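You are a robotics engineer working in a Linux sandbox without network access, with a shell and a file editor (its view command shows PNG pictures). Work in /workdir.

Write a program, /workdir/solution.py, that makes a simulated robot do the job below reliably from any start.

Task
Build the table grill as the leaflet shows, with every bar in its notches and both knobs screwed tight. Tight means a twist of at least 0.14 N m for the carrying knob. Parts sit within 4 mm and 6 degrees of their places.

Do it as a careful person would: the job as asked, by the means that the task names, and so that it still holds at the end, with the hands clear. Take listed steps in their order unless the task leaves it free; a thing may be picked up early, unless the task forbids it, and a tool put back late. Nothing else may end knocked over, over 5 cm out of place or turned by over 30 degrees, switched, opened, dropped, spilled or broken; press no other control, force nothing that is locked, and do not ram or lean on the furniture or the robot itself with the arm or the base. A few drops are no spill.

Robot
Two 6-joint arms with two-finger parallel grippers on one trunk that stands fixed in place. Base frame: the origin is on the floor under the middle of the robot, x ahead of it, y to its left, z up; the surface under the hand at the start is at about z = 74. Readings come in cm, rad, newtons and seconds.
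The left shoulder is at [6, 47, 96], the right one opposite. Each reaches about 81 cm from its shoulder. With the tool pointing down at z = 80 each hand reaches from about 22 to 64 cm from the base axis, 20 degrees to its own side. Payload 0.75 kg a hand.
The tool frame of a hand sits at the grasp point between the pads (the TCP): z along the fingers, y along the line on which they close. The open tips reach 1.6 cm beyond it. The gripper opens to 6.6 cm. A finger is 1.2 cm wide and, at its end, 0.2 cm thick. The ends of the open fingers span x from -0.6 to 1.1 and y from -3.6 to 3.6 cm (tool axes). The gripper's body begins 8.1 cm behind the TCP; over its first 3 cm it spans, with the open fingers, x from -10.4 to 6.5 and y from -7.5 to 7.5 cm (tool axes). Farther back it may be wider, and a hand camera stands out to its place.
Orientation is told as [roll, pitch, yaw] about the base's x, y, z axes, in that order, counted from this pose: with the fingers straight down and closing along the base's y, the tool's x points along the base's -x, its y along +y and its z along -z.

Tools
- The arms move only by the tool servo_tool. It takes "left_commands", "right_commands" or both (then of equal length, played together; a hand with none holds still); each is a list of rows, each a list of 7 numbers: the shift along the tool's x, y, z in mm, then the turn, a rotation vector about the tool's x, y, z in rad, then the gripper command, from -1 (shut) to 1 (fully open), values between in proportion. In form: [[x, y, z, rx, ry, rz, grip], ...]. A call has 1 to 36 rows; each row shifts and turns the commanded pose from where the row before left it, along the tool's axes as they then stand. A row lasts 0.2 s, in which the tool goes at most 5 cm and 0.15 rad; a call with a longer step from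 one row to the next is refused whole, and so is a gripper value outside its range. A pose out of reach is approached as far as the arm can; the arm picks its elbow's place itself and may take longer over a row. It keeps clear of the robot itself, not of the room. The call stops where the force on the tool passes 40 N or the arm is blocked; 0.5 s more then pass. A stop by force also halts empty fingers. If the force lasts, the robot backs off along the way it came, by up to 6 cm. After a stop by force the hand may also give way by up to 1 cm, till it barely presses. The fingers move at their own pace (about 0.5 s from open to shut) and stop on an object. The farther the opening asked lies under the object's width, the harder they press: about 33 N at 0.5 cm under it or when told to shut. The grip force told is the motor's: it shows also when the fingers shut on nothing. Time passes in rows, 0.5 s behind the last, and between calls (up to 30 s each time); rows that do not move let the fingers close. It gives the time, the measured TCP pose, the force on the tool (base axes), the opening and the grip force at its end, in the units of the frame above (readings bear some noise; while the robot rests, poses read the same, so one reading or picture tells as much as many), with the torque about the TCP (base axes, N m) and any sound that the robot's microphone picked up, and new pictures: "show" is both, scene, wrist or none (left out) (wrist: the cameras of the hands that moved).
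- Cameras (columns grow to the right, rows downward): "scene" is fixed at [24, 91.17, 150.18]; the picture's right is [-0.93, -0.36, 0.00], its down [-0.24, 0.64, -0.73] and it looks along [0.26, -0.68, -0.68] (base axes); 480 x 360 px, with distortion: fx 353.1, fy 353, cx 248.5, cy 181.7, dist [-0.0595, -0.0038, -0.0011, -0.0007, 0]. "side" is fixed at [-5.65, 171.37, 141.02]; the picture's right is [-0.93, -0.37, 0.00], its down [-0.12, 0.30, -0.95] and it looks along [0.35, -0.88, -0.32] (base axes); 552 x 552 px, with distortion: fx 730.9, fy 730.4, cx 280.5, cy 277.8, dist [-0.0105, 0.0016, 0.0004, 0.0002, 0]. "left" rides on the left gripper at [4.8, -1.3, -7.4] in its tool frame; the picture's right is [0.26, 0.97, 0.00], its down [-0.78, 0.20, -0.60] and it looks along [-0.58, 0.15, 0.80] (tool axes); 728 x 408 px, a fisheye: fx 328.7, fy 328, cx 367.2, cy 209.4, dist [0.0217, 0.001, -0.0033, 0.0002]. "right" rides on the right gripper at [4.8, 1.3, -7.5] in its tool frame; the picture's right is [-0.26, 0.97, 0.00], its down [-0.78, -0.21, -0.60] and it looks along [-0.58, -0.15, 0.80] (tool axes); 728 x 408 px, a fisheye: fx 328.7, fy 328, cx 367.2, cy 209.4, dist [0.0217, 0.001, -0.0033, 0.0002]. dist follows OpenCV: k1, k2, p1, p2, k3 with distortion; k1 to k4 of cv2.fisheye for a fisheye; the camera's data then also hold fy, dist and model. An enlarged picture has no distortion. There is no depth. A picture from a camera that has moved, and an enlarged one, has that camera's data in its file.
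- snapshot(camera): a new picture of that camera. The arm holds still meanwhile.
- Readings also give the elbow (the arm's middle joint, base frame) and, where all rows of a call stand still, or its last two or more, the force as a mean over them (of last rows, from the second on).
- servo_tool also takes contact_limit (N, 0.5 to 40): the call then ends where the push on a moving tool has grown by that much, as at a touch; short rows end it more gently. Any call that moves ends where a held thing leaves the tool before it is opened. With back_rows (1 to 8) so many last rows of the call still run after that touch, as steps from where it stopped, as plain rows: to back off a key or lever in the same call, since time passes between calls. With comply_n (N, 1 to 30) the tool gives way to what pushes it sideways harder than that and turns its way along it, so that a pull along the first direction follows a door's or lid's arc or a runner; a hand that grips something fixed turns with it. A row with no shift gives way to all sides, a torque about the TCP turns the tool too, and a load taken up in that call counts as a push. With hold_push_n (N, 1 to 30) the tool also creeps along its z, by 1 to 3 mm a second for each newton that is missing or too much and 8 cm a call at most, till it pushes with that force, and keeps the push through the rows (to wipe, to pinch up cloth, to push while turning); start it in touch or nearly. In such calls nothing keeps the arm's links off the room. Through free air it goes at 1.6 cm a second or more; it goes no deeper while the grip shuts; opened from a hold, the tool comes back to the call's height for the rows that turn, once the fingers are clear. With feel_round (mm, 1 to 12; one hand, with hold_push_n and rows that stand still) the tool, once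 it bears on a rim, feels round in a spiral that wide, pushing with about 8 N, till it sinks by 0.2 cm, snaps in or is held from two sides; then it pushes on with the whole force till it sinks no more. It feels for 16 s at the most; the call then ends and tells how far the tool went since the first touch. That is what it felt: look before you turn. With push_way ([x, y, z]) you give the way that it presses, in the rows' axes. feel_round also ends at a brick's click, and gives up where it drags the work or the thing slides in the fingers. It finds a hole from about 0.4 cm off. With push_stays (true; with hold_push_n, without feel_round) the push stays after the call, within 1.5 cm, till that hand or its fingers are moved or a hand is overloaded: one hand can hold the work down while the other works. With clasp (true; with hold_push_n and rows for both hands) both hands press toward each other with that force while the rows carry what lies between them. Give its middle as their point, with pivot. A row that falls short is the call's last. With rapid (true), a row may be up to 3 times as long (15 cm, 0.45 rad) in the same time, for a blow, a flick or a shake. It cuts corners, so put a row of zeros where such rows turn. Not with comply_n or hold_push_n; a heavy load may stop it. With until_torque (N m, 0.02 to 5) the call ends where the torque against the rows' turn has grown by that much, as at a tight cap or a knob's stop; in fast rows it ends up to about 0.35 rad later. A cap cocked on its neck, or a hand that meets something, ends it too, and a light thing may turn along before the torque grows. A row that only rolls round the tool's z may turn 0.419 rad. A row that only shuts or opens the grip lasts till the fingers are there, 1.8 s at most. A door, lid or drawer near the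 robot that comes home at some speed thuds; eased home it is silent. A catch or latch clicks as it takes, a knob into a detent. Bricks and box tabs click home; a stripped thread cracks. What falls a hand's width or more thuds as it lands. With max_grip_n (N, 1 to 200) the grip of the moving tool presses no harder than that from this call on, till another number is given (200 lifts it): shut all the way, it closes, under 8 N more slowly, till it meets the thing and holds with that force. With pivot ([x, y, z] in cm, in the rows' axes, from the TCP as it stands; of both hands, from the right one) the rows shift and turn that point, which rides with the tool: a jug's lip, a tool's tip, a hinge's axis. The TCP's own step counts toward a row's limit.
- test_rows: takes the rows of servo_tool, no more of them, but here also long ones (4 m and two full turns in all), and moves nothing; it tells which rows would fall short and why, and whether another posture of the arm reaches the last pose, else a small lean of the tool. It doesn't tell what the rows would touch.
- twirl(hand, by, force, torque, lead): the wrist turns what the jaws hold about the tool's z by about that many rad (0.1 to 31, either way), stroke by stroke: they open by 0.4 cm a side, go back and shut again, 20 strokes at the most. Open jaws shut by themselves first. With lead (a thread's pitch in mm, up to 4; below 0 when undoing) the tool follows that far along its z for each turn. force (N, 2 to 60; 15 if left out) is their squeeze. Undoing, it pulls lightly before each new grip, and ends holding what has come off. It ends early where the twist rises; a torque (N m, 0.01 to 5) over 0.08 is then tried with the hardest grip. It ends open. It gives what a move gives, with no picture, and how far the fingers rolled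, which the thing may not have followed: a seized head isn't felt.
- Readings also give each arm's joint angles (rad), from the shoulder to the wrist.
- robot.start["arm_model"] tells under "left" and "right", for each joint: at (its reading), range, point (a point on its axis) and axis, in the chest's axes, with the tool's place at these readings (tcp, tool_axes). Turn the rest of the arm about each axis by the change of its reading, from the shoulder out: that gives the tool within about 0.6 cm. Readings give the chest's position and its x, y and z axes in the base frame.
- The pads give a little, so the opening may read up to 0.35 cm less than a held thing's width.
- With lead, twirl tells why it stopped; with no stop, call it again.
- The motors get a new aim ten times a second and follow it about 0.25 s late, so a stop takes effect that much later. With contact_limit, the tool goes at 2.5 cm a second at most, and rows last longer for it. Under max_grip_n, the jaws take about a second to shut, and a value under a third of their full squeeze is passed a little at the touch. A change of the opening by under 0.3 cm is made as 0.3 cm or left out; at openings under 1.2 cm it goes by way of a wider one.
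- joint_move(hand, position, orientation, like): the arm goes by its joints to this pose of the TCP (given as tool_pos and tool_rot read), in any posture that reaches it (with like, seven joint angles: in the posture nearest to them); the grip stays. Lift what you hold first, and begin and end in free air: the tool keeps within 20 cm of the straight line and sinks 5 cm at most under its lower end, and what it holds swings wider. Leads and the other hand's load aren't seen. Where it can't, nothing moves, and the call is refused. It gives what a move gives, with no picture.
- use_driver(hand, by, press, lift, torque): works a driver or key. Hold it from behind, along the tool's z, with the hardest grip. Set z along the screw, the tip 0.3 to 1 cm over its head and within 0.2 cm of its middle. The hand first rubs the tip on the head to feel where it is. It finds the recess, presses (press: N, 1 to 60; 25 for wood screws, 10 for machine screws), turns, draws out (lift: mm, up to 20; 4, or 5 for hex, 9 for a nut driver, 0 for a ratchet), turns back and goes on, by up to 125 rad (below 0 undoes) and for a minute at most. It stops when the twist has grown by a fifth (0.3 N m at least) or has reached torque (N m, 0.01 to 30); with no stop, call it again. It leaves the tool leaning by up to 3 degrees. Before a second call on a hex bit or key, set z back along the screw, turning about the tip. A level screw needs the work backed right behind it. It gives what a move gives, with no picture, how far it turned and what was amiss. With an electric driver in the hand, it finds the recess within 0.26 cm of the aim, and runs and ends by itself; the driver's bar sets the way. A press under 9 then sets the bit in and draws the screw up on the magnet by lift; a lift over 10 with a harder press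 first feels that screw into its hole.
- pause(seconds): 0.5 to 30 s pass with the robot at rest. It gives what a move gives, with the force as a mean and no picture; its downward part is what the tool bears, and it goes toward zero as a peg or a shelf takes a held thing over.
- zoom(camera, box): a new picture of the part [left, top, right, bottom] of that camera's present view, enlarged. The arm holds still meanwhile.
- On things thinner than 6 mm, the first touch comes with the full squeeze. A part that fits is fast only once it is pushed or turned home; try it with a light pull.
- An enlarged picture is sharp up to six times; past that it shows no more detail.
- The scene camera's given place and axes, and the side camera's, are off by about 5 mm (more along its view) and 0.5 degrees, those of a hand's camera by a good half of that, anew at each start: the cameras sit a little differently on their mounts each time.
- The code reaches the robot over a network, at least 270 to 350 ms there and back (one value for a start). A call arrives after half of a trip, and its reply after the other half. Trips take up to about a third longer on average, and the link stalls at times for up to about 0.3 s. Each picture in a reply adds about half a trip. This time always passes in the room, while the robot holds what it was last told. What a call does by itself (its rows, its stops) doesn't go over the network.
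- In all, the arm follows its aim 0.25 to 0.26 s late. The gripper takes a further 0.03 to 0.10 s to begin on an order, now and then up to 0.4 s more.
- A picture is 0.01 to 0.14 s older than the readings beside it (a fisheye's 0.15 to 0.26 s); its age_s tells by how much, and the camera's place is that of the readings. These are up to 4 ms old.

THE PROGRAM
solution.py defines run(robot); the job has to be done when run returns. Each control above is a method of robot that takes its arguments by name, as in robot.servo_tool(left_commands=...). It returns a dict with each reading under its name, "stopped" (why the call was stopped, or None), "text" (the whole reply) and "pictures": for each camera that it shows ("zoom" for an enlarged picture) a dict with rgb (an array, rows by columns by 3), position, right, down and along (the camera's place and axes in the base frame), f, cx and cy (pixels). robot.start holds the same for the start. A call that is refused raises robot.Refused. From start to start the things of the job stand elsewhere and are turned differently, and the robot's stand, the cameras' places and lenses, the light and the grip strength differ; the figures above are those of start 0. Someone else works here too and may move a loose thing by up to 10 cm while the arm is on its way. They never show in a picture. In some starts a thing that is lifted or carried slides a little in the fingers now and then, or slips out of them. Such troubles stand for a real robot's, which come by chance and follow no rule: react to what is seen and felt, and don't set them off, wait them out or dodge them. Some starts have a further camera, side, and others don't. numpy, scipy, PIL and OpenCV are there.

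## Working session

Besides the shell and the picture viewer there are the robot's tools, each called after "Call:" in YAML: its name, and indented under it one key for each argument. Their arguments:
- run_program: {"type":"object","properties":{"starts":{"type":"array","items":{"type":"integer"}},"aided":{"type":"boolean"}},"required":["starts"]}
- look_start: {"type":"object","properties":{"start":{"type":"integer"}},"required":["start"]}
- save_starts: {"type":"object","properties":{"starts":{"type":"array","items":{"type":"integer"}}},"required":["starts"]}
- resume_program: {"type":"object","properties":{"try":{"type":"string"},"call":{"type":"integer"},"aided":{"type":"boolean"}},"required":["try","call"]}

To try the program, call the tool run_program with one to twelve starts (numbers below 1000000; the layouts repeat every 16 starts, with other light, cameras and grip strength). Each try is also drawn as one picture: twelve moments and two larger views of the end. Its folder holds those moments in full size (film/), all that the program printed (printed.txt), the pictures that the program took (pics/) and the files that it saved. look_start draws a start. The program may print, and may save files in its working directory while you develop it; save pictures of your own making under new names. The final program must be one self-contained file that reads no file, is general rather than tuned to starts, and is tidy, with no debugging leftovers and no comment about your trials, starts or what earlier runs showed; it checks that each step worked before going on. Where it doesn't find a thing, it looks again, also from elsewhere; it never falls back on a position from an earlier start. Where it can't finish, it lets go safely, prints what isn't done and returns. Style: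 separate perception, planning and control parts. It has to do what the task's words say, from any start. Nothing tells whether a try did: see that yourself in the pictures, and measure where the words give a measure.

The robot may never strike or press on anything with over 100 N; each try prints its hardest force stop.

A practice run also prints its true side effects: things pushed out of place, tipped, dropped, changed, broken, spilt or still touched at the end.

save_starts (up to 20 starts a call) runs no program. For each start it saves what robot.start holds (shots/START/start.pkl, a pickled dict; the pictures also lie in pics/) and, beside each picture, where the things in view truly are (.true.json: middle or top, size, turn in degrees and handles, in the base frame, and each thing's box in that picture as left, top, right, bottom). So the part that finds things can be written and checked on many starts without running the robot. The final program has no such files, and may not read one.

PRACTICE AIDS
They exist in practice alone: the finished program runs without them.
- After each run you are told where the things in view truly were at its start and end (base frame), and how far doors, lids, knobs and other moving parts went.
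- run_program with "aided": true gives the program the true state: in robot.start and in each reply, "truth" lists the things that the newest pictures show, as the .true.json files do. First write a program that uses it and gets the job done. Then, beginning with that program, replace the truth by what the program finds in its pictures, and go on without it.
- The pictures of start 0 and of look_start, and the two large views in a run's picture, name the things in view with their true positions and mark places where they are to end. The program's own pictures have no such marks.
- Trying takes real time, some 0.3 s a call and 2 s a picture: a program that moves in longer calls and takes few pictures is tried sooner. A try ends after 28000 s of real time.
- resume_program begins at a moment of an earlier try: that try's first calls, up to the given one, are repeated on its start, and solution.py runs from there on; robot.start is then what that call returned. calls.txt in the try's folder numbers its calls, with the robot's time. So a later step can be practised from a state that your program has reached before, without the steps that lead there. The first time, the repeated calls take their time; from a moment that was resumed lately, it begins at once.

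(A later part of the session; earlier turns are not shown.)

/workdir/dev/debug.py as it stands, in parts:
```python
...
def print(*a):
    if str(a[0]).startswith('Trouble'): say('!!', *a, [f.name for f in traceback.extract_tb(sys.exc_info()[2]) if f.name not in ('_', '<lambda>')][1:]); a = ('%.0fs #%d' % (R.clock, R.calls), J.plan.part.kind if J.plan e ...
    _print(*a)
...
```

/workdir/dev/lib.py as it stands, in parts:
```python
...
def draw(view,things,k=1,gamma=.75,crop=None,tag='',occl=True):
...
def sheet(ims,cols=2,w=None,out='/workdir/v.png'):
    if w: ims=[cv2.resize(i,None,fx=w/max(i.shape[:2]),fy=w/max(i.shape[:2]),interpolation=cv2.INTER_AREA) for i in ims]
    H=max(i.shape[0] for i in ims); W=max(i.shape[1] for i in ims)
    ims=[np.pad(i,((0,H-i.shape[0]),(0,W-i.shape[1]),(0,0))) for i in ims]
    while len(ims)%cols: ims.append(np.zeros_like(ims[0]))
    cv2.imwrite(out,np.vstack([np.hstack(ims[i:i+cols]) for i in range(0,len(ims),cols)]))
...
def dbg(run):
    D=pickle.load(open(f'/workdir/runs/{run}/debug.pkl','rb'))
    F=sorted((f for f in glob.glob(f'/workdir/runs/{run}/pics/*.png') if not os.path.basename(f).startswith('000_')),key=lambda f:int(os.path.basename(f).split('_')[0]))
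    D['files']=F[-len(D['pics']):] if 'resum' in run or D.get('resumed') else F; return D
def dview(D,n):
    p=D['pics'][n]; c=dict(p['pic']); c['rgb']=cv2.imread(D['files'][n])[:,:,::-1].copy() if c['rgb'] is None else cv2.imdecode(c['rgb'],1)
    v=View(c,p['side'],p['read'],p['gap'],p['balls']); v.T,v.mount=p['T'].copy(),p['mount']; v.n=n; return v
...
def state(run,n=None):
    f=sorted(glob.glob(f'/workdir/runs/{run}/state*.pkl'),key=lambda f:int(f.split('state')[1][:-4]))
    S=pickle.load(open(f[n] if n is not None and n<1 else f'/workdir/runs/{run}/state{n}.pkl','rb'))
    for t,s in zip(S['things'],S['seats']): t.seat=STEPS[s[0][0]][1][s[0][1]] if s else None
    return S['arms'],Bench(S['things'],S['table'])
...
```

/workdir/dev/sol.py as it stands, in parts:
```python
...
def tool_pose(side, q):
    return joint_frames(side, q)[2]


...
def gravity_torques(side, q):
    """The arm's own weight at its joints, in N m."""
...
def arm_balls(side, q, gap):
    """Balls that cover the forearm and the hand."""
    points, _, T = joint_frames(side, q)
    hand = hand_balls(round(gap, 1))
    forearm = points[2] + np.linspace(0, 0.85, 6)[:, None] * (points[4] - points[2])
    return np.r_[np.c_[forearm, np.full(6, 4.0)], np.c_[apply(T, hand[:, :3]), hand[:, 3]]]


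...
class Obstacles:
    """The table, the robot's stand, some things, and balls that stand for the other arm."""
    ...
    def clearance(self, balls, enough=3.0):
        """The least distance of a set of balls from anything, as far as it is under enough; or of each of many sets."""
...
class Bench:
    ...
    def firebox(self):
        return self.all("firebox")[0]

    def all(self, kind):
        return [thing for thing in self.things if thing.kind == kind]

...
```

```bash
cd /workdir/dev; export OMP_NUM_THREADS=1; grep "#125 !!" ../runs/035_start105/log.txt | cut -c200-; sed -n 120,130p ../runs/035_start105/calls.txt | cut -c1-200; cat > t6.py <<'E'
from lib import *
def moves(run,a,b):
    D=dbg(run)
    for m in D['moves']:
        if a<=m['call']<=b:
            T=tool_pose(m['side'],m['q']); G=tool_pose(m['side'],m['goal'])
            print(m['call'],m['side'],'q',m['q'],'goal',G[:3,3],'z',G[:3,2],'err mm',10*(T-G)[:3,3],'dq mrad',(1000*(m['q']-m['goal'])).round(0),'g',gravity_torques(m['side'],m['q'])[1:3])
    return D
if __name__=='__main__':
    D=moves('035_start105',119,128)
    arms,b=state('035_start105',120)
    m=[m for m in D['moves'] if m['call']==125][0]
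    for t in b.things: 
        c=Obstacles([t]).clearance(arm_balls('right',m['q'],4.4))
        if c<3: print(t.kind,t.T[:3,3],c)
    print([ (t['name'],t['centre'],t['yaw']) for t in D['pics'][40]['truth']][:6]); print(b.firebox.T, b.all('rack')[0].T)
    ims=[draw(dview(D,40),b.things,tag='40')]+[draw(dview(D,n),b.things,tag=str(n)) for n in (41,42,43)]
    sheet(ims,2)
    print(); moves('035_start101',416,421); print(); moves('035_start106',697,703);print(); moves('035_start106',748,773)
E
python3 t6.py
```

```text
d one. ['bring_firebox', 'run_errands', 'carry_out', 'take', 'grasp', 'reach_for', 'aim', 'descend', 'follow']
120 326.9 s servo_tool
121 336.2 s servo_tool
122 336.5 s snapshot
123 338.2 s servo_tool
124 340.4 s servo_tool
125 342.9 s servo_tool
126 344.3 s servo_tool
127 347.1 s servo_tool
128 349.9 s servo_tool
129 354.2 s servo_tool
130 361.9 s servo_tool
120 left q [-0.52  0.48  1.98  0.86  0.99 -2.31] goal [44.17 39.8  81.35] z [ 0.25  0.59 -0.77] err mm [-1.38  1.06 -1.29] dq mrad [  1.  -1.   7.   1.  -5. -10.] g [6.15 2.26]
121 right q [ 1.05  0.48  1.55 -0.37  0.94 -1.98] goal [35.88 -6.59 87.54] z [ 0.34  0.03 -0.94] err mm [-0.88  1.89  2.71] dq mrad [  7.  -2.  -4. -11.   5.   8.] g [7.31 3.41]
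124 right q [ 1.01  0.6   1.5  -0.39  0.83 -1.98] goal [38.7  -6.38 81.2 ] z [ 0.34  0.03 -0.94] err mm [-0.06  7.38 23.77] dq mrad [ 11. -39. -14.  -3.  25.  -3.] g [7.75 3.3 ]
125 right q [ 1.01  0.6   1.51 -0.4   0.8  -1.96] goal [39.04 -6.25 80.85] z [ 0.35  0.03 -0.94] err mm [ 0.05  9.96 27.61] dq mrad [ 14. -49.  -5. -12.   7.   4.] g [7.77 3.32]
127 left q [-0.52  0.38  1.96  0.8   1.08 -2.19] goal [43.99 39.91 86.12] z [ 0.25  0.59 -0.77] err mm [-0.64 -0.16 -6.57] dq mrad [ 0. 18. -3. -3. -3.  5.] g [5.96 2.58]
128 right q [ 1.01  0.54  1.47 -0.36  0.9  -2.04] goal [39.04 -5.22 88.6 ] z [ 0.38  0.07 -0.92] err mm [ -1.6   -1.45 -13.26] dq mrad [ -2.  18.  12.   7. -18.  -5.] g [7.66 3.47]
firebox [50.63 -3.61 74.  ] 0.48062350893020633
[('grill firebox', [48.9, -3.5, 78.1], -99.0), ('fire brick', [33.3, 33.3, 75.3], 93.0), ('fire brick', [35.3, 24.7, 75.3], -95.0), ('fire brick', [29.9, 15.0, 75.3], 94.0), ('end frame', [52.7, -23.6, 80.4], 4.0), ('notched bearer', [53.2, -32.2, 76.2], 4.0)]
[[-0.16  0.99  0.   50.63]
 [-0.99 -0.16  0.   -3.61]
 [ 0.    0.    1.   74.  ]
 [ 0.    0.    0.    1.  ]] [[  1.    -0.07   0.    53.01]
 [  0.07   1.     0.   -23.46]
 [  0.     0.     1.    74.  ]
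 [  0.     0.     0.     1.  ]]

417 right q [ 0.51  0.5   1.73 -0.09  0.74 -2.39] goal [ 47.44 -25.57  81.25] z [ 0.18  0.02 -0.98] err mm [0.52 3.06 2.26] dq mrad [ 4. -2. -6.  6.  3. -0.] g [6.99 3.01]
418 right q [ 0.5   0.51  1.73 -0.09  0.72 -2.4 ] goal [ 47.77 -25.55  80.86] z [ 0.19  0.03 -0.98] err mm [ 0.37 -0.24 -0.26] dq mrad [ -3.  -0.   1.   6.  -4. -10.] g [7.03 2.97]
419 right q [ 0.51  0.53  1.74 -0.1   0.69 -2.39] goal [ 47.44 -25.57  79.65] z [ 0.18  0.02 -0.98] err mm [0.94 1.39 1.52] dq mrad [-0. -2. -2.  7. -3. -2.] g [7.05 2.91]
420 right q [ 0.51  0.55  1.75 -0.11  0.67 -2.37] goal [ 47.44 -25.57  78.45] z [ 0.18  0.02 -0.98] err mm [0.18 2.74 5.9 ] dq mrad [  6. -13.   1.  -2.   3.   7.] g [7.07 2.86]

698 right q [ 0.72  0.93  0.51  0.02  1.72 -1.68] goal [48.5  -9.32 93.29] z [-0.02  0.01 -1.  ] err mm [2.16 2.11 1.1 ] dq mrad [ -1.  32. -64.   3.  33.   3.] g [9.23 3.62]
699 right q [ 0.71  0.9   0.6   0.01  1.66 -1.69] goal [48.71 -9.6  92.29] z [-0.02  0.   -1.  ] err mm [ 0.22  0.58 -0.52] dq mrad [ 1.  3. -4. -1.  1.  2.] g [9.18 3.64]
700 right q [ 0.72  0.88  0.65  0.02  1.62 -1.69] goal [48.5  -9.32 91.69] z [-0.02  0.01 -1.  ] err mm [ 0.47 -0.5  -0.91] dq mrad [-1. -2.  6. -1. -5. -1.] g [9.14 3.65]
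701 right q [ 0.72  0.88  0.69  0.02  1.58 -1.69] goal [48.5  -9.32 90.49] z [-0.02  0.01 -1.  ] err mm [-0.53  0.6  -0.13] dq mrad [ 1. -1.  3.  1. -2.  1.] g [9.14 3.65]
702 right q [ 0.72  0.88  0.76  0.03  1.52 -1.69] goal [48.5  -9.32 89.29] z [-0.02  0.01 -1.  ] err mm [-3.34 -1.11 -9.17] dq mrad [  1.  -2.  34.   4. -20.   2.] g [9.12 3.64]

749 right q [ 0.71  0.91  0.54  0.03  1.71 -1.68] goal [48.48 -9.37 93.35] z [-0.03  0.01 -1.  ] err mm [ 0.77 -0.67 -0.08] dq mrad [ -2.   9. -18.   1.  13.   3.] g [9.18 3.62]
750 right q [ 0.71  0.9   0.58  0.02  1.68 -1.68] goal [48.69 -9.65 92.38] z [-0.03  0.   -1.  ] err mm [-0.33  0.69 -0.31] dq mrad [ 2.  4. -7. -2.  4.  1.] g [9.18 3.63]
751 right q [ 0.72  0.9   0.61  0.02  1.65 -1.68] goal [48.48 -9.37 91.75] z [-0.03  0.01 -1.  ] err mm [-0.07  0.81 -0.71] dq mrad [  2.  14. -25.  -3.  17.   5.] g [9.19 3.64]
752 right q [ 0.72  0.88  0.68  0.03  1.59 -1.68] goal [48.48 -9.37 90.55] z [-0.03  0.01 -1.  ] err mm [-0.65  0.12  0.56] dq mrad [ 1. -4.  7. -1. -3.  1.] g [9.14 3.65]
753 right q [ 0.72  0.89  0.72  0.03  1.55 -1.68] goal [48.48 -9.37 89.35] z [-0.03  0.01 -1.  ] err mm [-0.98 -0.28 -1.34] dq mrad [ 0. -0.  5.  1. -0. -1.] g [9.15 3.65]
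762 right q [ 0.72  0.85  0.73 -0.    1.55 -2.82] goal [48.71 -9.51 90.69] z [ 0.01  0.   -1.  ] err mm [-1.59 -0.36  0.39] dq mrad [-0. -5.  7.  4.  1.  0.] g [9.07 3.66]
763 right q [ 0.72  0.88  0.75  0.    1.52 -2.82] goal [48.44 -9.29 89.15] z [-0. -0. -1.] err mm [-0.1  -1.22 -2.09] dq mrad [-2.  5. -3.  0.  6. -7.] g [9.12 3.65]
764 right q [ 0.72  0.85  0.73 -0.01  1.55 -2.82] goal [48.71 -9.51 90.69] z [ 0.01  0.   -1.  ] err mm [-1.47  0.55  1.9 ] dq mrad [ 2. -7.  7.  0. -2.  5.] g [9.06 3.67]
765 right q [ 0.73  0.86  0.77  0.    1.51 -2.81] goal [48.44 -9.29 89.15] z [-0. -0. -1.] err mm [-1.07  0.6   2.04] dq mrad [  2. -10.  13.   0.  -8.  -1.] g [9.08 3.66]
766 right q [ 0.73  0.86  0.72 -0.01  1.55 -2.81] goal [48.71 -9.51 90.69] z [ 0.01  0.   -1.  ] err mm [-2.35  2.84  1.09] dq mrad [ 6. -0. -3.  1.  2.  7.] g [9.08 3.67]
767 right q [ 0.73  0.87  0.77 -0.    1.5  -2.81] goal [48.44 -9.29 89.15] z [-0. -0. -1.] err mm [-1.28 -0.7  -3.2 ] dq mrad [  1.  -5.  21.  -2. -14.   4.] g [9.09 3.65]
768 right q [ 0.72  0.86  0.71 -0.    1.56 -2.82] goal [48.71 -9.51 90.69] z [ 0.01  0.   -1.  ] err mm [0.2  1.75 5.03] dq mrad [  1.  -0. -17.   3.  10.  -0.] g [9.09 3.67]
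769 right q [ 0.73  0.87  0.74  0.    1.52 -2.82] goal [48.44 -9.29 89.15] z [-0. -0. -1.] err mm [0.98 1.   2.2 ] dq mrad [-1.  1. -9.  3.  2. -2.] g [9.12 3.66]
770 right q [ 0.73  0.87  0.71 -0.01  1.55 -2.82] goal [48.71 -9.51 90.69] z [ 0.01  0.   -1.  ] err mm [-0.29  1.34 -1.08] dq mrad [  3.   7. -10.  -2.   5.   3.] g [9.1  3.66]
771 right q [ 0.73  0.87  0.76 -0.    1.51 -2.82] goal [48.44 -9.29 89.15] z [-0. -0. -1.] err mm [ 0.51 -0.89 -0.02] dq mrad [-1. -3.  7. -3. -5. -2.] g [9.1  3.66]
772 right q [ 0.72  0.85  0.74 -0.    1.54 -2.82] goal [48.71 -9.51 90.69] z [ 0.01  0.   -1.  ] err mm [-0.79 -0.24  1.95] dq mrad [ -1. -11.  14.   4.  -8.   1.] g [9.05 3.67]
773 right q [ 0.73  0.87  0.75 -0.    1.52 -2.82] goal [48.44 -9.29 89.15] z [-0. -0. -1.] err mm [ 0.5  -0.3   2.76] dq mrad [-1. -3. -4. -1.  4. -2.] g [9.1  3.66]
```

View /workdir/v.png

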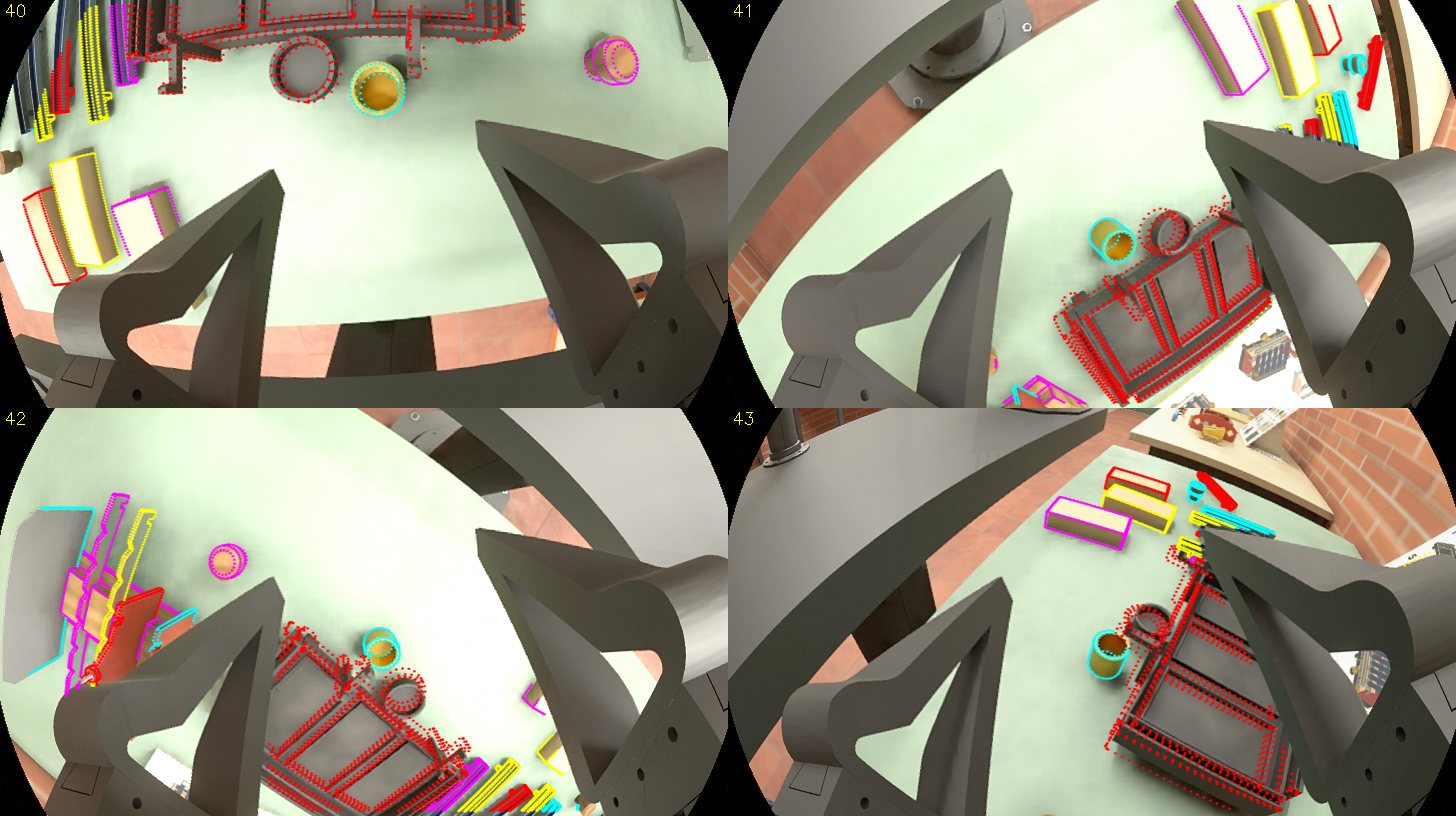

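```bash
cd /workdir/dev; wc -l src/*.py; cat build.sh; cat src/70_control.py
```

```text
   261 src/10_geometry.py
   251 src/20_models.py
   277 src/30_measure.py
   292 src/40_detect.py
   128 src/45_gauge.py
   125 src/50_paths.py
    67 src/55_views.py
   321 src/60_plan.py
   128 src/62_drag.py
   234 src/70_control.py
   509 src/80_job.py
  2593 total
#!/bin/bash
# usage: build.sh [extra files...]  -> /workdir/solution.py ; dev/sol.py is the same without extras
cd /workdir/dev; cat src/*.py > sol.py; cat src/*.py "$@" > ../solution.py; python3 -m py_compile ../solution.py && wc -l ../solution.py


# ======================================================================================
# Control
# ======================================================================================

class Arm:
    """One arm: its readings, its command, and what it holds.

    The joints are soft and stick: each stays put until its command leads it by a dead band.  The
    command is therefore sent that much ahead, with a bias that is learnt from every move.
    """
    BAND = np.array([0.0018, 0.0048, 0.0022, 0.002, 0.0026, 0.0016])
    BAND_PER_TORQUE = np.array([0.0, 0.0019, 0.0012, 0.0, 0.0, 0.0])
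    SAG_PER_TORQUE = np.array([0.0, -0.0012, -0.0006, 0.0, 0.0, 0.0])
    RUN_UP = np.array([0.004, 0.012, 0.012, 0.006, 0.008, 0.006])
    WRIST_STIFFNESS = 15.0

    def __init__(self, side, start):
        self.side = side
        self.note(start)
        picture = start["pictures"][side]
        camera = pose(nearest_rotation(np.c_[picture["right"], picture["down"], picture["along"]]), picture["position"])
        self.calibration = Calibration(side, inv(tool_pose(side, self.read)) @ camera)
        self.focal, self.picture_size = picture["f"], np.array(picture["rgb"].shape[1::-1])
        self.command, self.way, self.bias = self.read.copy(), np.zeros(6), np.zeros(6)
        self.opening = WIDE_OPEN
        self.held, self.hold, self.width = None, None, WIDE_OPEN

    def note(self, reply):
        R = Rotation.from_euler("xyz", reply[self.side + "_tool_rot"]).as_matrix() @ FINGERS_DOWN
        self.read = joints_for(self.side, pose(R, reply[self.side + "_tool_pos"]))
        self.gap = max(0.0, reply[self.side + "_finger_gap"])
        self.torque = -float(R[:, 2] @ reply[self.side + "_ft_torque"])

    @property
    def q(self):
        return self.read + self.calibration.offsets(self.read)

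    @property
    def T(self):
        return tool_pose(self.side, self.q)

    @property
    def rig(self):
        if self.held is None:
            return Rig(self.side, self.gap)
        points = self.held.shape.points
        return Rig(self.side, self.gap, apply(self.hold, points[::1 + len(points) // 120]))

    @property
    def grips(self):
        """Whether the shut fingers stand as far apart as what they reached for is wide."""
        return max(self.width - 0.45, self.width / 2) < self.gap < self.width + 0.3

    def band(self, read):
        return self.BAND + self.BAND_PER_TORQUE * np.abs(gravity_torques(self.side, read))

    def rest(self, read):
        """The command that would hold the joints at a reading if they had no friction."""
        return read + self.bias + self.SAG_PER_TORQUE * gravity_torques(self.side, read)

    def lead(self, postures):
        """The commands that take the joints through these postures, and the way each slides last."""
        commands, command, way, at = [], self.command, self.way, self.read
        for q in postures:
            goal = q - self.calibration.offsets(q)
            moves = np.abs(goal - at) > np.where((goal - at) * way > 0, 0.0002, 0.0015)
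            way, at = np.where(moves, np.sign(goal - at), way), np.where(moves, goal, at)
            command = np.where(moves, self.rest(goal) + way * self.band(goal), command)
            commands.append(command)
        return commands, way

    def learn(self, before, gain):
        """After a free move from the reading before: the joints that slid show their bias."""
        surplus = self.command - self.rest(self.read) - self.way * self.band(self.read)
        slid = np.abs(self.read - before) > 0.003
        self.bias += gain * surplus * (slid | (self.way * surplus > 0))


def step_length(side, a, b):
    """What a step between two postures counts for, in cm; the shoulder lifts an outstretched arm only slowly."""
    step = untwist(inv(tool_pose(side, a)) @ tool_pose(side, b))
    lifting = (a[1] - b[1]) * np.interp(gravity_torques(side, a)[1], (8.8, 9.6), (0, 250))
    return max(np.linalg.norm(step[:3]), 32 * np.linalg.norm(step[3:]), 20 * np.abs(b - a).max(), lifting)


def paced(paths, speed):
    """Resamples the arms' paths, which have equally many postures, into rows that ease in and out."""
    lengths = np.max([[step_length(side, a, b) for a, b in zip(path, path[1:])] for side, path in paths.items()], 0)
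    covered = np.r_[0, np.cumsum(lengths + 1e-9)]
    pace = np.ones(1)
    while speed * pace.sum() < covered[-1]:
        ramp = np.arange(len(pace) + 1)
        pace = np.minimum(1, np.minimum(0.35 * (ramp + 1), 0.12 * 2.0 ** ramp[::-1]))
    marks = np.cumsum(pace) / pace.sum() * covered[-1]
    return {side: np.stack([np.interp(marks, covered, joint) for joint in np.transpose(path)], 1)
            for side, path in paths.items()}


class Control:
    """Moves the arms and takes the pictures."""

    def __init__(self, robot):
        self.robot = robot
        self.arms = {side: Arm(side, robot.start) for side in SHOULDERS}

    def other(self, arm):
        return self.arms["left" if arm.side == "right" else "right"]

    def call(self, tool, **arguments):
        """Uses one of the robot's tools and notes the readings."""
        try:
            reply = getattr(self.robot, tool)(**arguments)
        except self.robot.Refused as refusal:
            raise Trouble(f"the robot refused a call: {refusal}") from refusal
        for arm in self.arms.values() if tool == "servo_tool" else ():
            arm.note(reply)
            if arm.held:
                arm.held.T = arm.T @ arm.hold
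        return reply

    def send(self, commands, **options):
        """Plays the arms' joint commands as rows; returns why the robot stopped, or None."""
        arms = [self.arms[side] for side in commands]
        rows, aims, before = [], [], [arm.command for arm in arms]
        for after in zip(*commands.values()):
            for parts in itertools.count(1 + int(np.abs(np.subtract(after, before)).max() / 0.41)):
                poses = [[tool_pose(arm.side, a + t * (b - a)) for t in np.linspace(0, 1, parts + 1)]
                         for arm, a, b in zip(arms, before, after)]
                steps = np.array([[untwist(inv(A) @ B) for A, B in zip(way, way[1:])] for way in poses]).round(9)
                shift, turn = (np.linalg.norm(half, axis=-1).max() for half in np.split(steps, 2, -1))
                if not steps[..., :5].any() or (shift < 4.9 and turn < 0.147):
                    break
            rows += list(steps.transpose(1, 0, 2) * [10, 10, 10, 1, 1, 1])
            aims += list(np.swapaxes(poses, 0, 1)[1:, :, :3, 3])
            before = after
        for first in range(0, len(rows), 36):
            lists = {arm.side + "_commands": [row[i].tolist() + [2 * arm.opening / WIDE_OPEN - 1] for row in rows[first:first + 36]]
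                     for i, arm in enumerate(arms)}
            stopped = self.call("servo_tool", **lists, **options)["stopped"]
            if max(np.linalg.norm(arm.T[:3, 3] - aim) for arm, aim in zip(arms, aims[:first + 36][-1])) > 12:
                stopped = stopped or "it did not follow"
            if stopped:
                for arm in arms:
                    arm.command, arm.way = arm.read.copy(), np.zeros(6)
                return stopped
        for arm, command in zip(arms, before):
            arm.command = command
        return None

    def follow(self, paths, speed=4.0, gain=0.5):
        """Moves the arms along their paths at this many cm a row, and learns from it with this gain."""
        commands, before = {}, {side: self.arms[side].read for side in paths}
        for side, postures in paced(paths, speed).items():
            arm = self.arms[side]
            commands[side], arm.way = arm.lead(postures)
            commands[side].append(commands[side][-1])
        stopped = self.send(commands)
        if stopped:
            raise Trouble(f"the arm was stopped: {stopped}")
        for side in paths:
            self.arms[side].learn(before[side], gain)

    def slide(self, arm, T, speed=1.0, gain=0.5):
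        """Moves the tool straight to a pose."""
        self.follow({arm.side: straight(arm.side, arm.T, T)}, speed, gain)

    def descend(self, arm, T, gain=0.7):
        """Comes down on a pose in free air, after a run-up that sets every joint sliding one way."""
        q = joints_for(arm.side, T)
        step = q - joints_for(arm.side, shifted(T, UP))
        start = q - np.copysign(np.maximum(np.abs(step), arm.RUN_UP), step + 0.001)
        self.follow({arm.side: [arm.q, start]}, 1.5, 0.0)
        self.follow({arm.side: [start, q]}, 0.6, gain)

    def aim(self, arm, T, tolerance):
        """Comes down on a pose again and again, until the tool stands that near to its plumb line."""
        bias = arm.bias.copy()
        for attempt in range(8):
            self.descend(arm, T, 0.4 if attempt else 0.6)
            error = (arm.T - T)[:3, 3]
            if attempt and error[2] > 0.55:
                arm.bias = bias
                raise Trouble(f"something is in the way of the {arm.side} hand")
            if np.linalg.norm(error * [1, 1, 0.25]) < tolerance * (1 + 0.08 * attempt):
                return

    def lower(self, arm, T, depth, stage=0.8):
        """Goes on straight down from a pose, stage by stage, unless something holds the tool up."""
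        poses = [shifted(T, -drop * UP) for drop in np.linspace(0, depth, 1 + math.ceil(depth / stage))]
        for A, B in zip(poses, poses[1:]):
            self.follow({arm.side: straight(arm.side, A, B)}, 0.6, 0.0)
            if arm.T[2, 3] > B[2, 3] + 0.55:
                return

    def relax(self, arms):
        """Takes the push out of the arms' commands."""
        for arm in arms:
            arm.way = np.zeros(6)
        self.send({arm.side: [arm.rest(arm.read)] * 2 for arm in arms})

    def roll(self, arm, angle):
        """Commands the wrist alone to an angle."""
        arm.way = arm.way * [1, 1, 1, 1, 1, 0]
        stopped = self.send({arm.side: [np.r_[arm.command[:5], angle]] * 2})
        if stopped:
            raise Trouble(f"the wrist was stopped: {stopped}")

    def twist_tight(self, arm, torque):
        """Twists what the fingers hold, a little at a time; returns whether it stands up to this torque."""
        felt = [0.0]
        for step in range(36):
            self.roll(arm, arm.command[5] + max(0.012, (1.3 * torque - felt[-1]) / arm.WRIST_STIFFNESS))
            felt.append(arm.torque)
            if min(felt[-2:]) > torque:
                return True
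            if step > 1 and max(felt[-2:]) < 0.3 * torque:
                return False
        return np.convolve(felt, np.full(5, 0.2)).max() > 0.78 * torque

    def set_fingers(self, openings, force=200):
        for side, opening in openings.items():
            self.arms[side].opening = min(WIDE_OPEN, max(0.0, opening))
        self.send({side: [self.arms[side].command] * 2 for side in openings}, max_grip_n=force)

    def picture(self, arm, window=None):
        """A view from the arm's camera, enlarged where a window of its picture is given."""
        if window is None:
            picture = self.call("snapshot", camera=arm.side)["pictures"][arm.side]
        else:
            picture = self.call("zoom", camera=arm.side, box=[int(edge) for edge in window])["pictures"]["zoom"]
        other = self.other(arm)
        return arm.calibration.place(View(picture, arm.side, arm.read, arm.gap, arm_balls(other.side, other.q, other.gap)))
```

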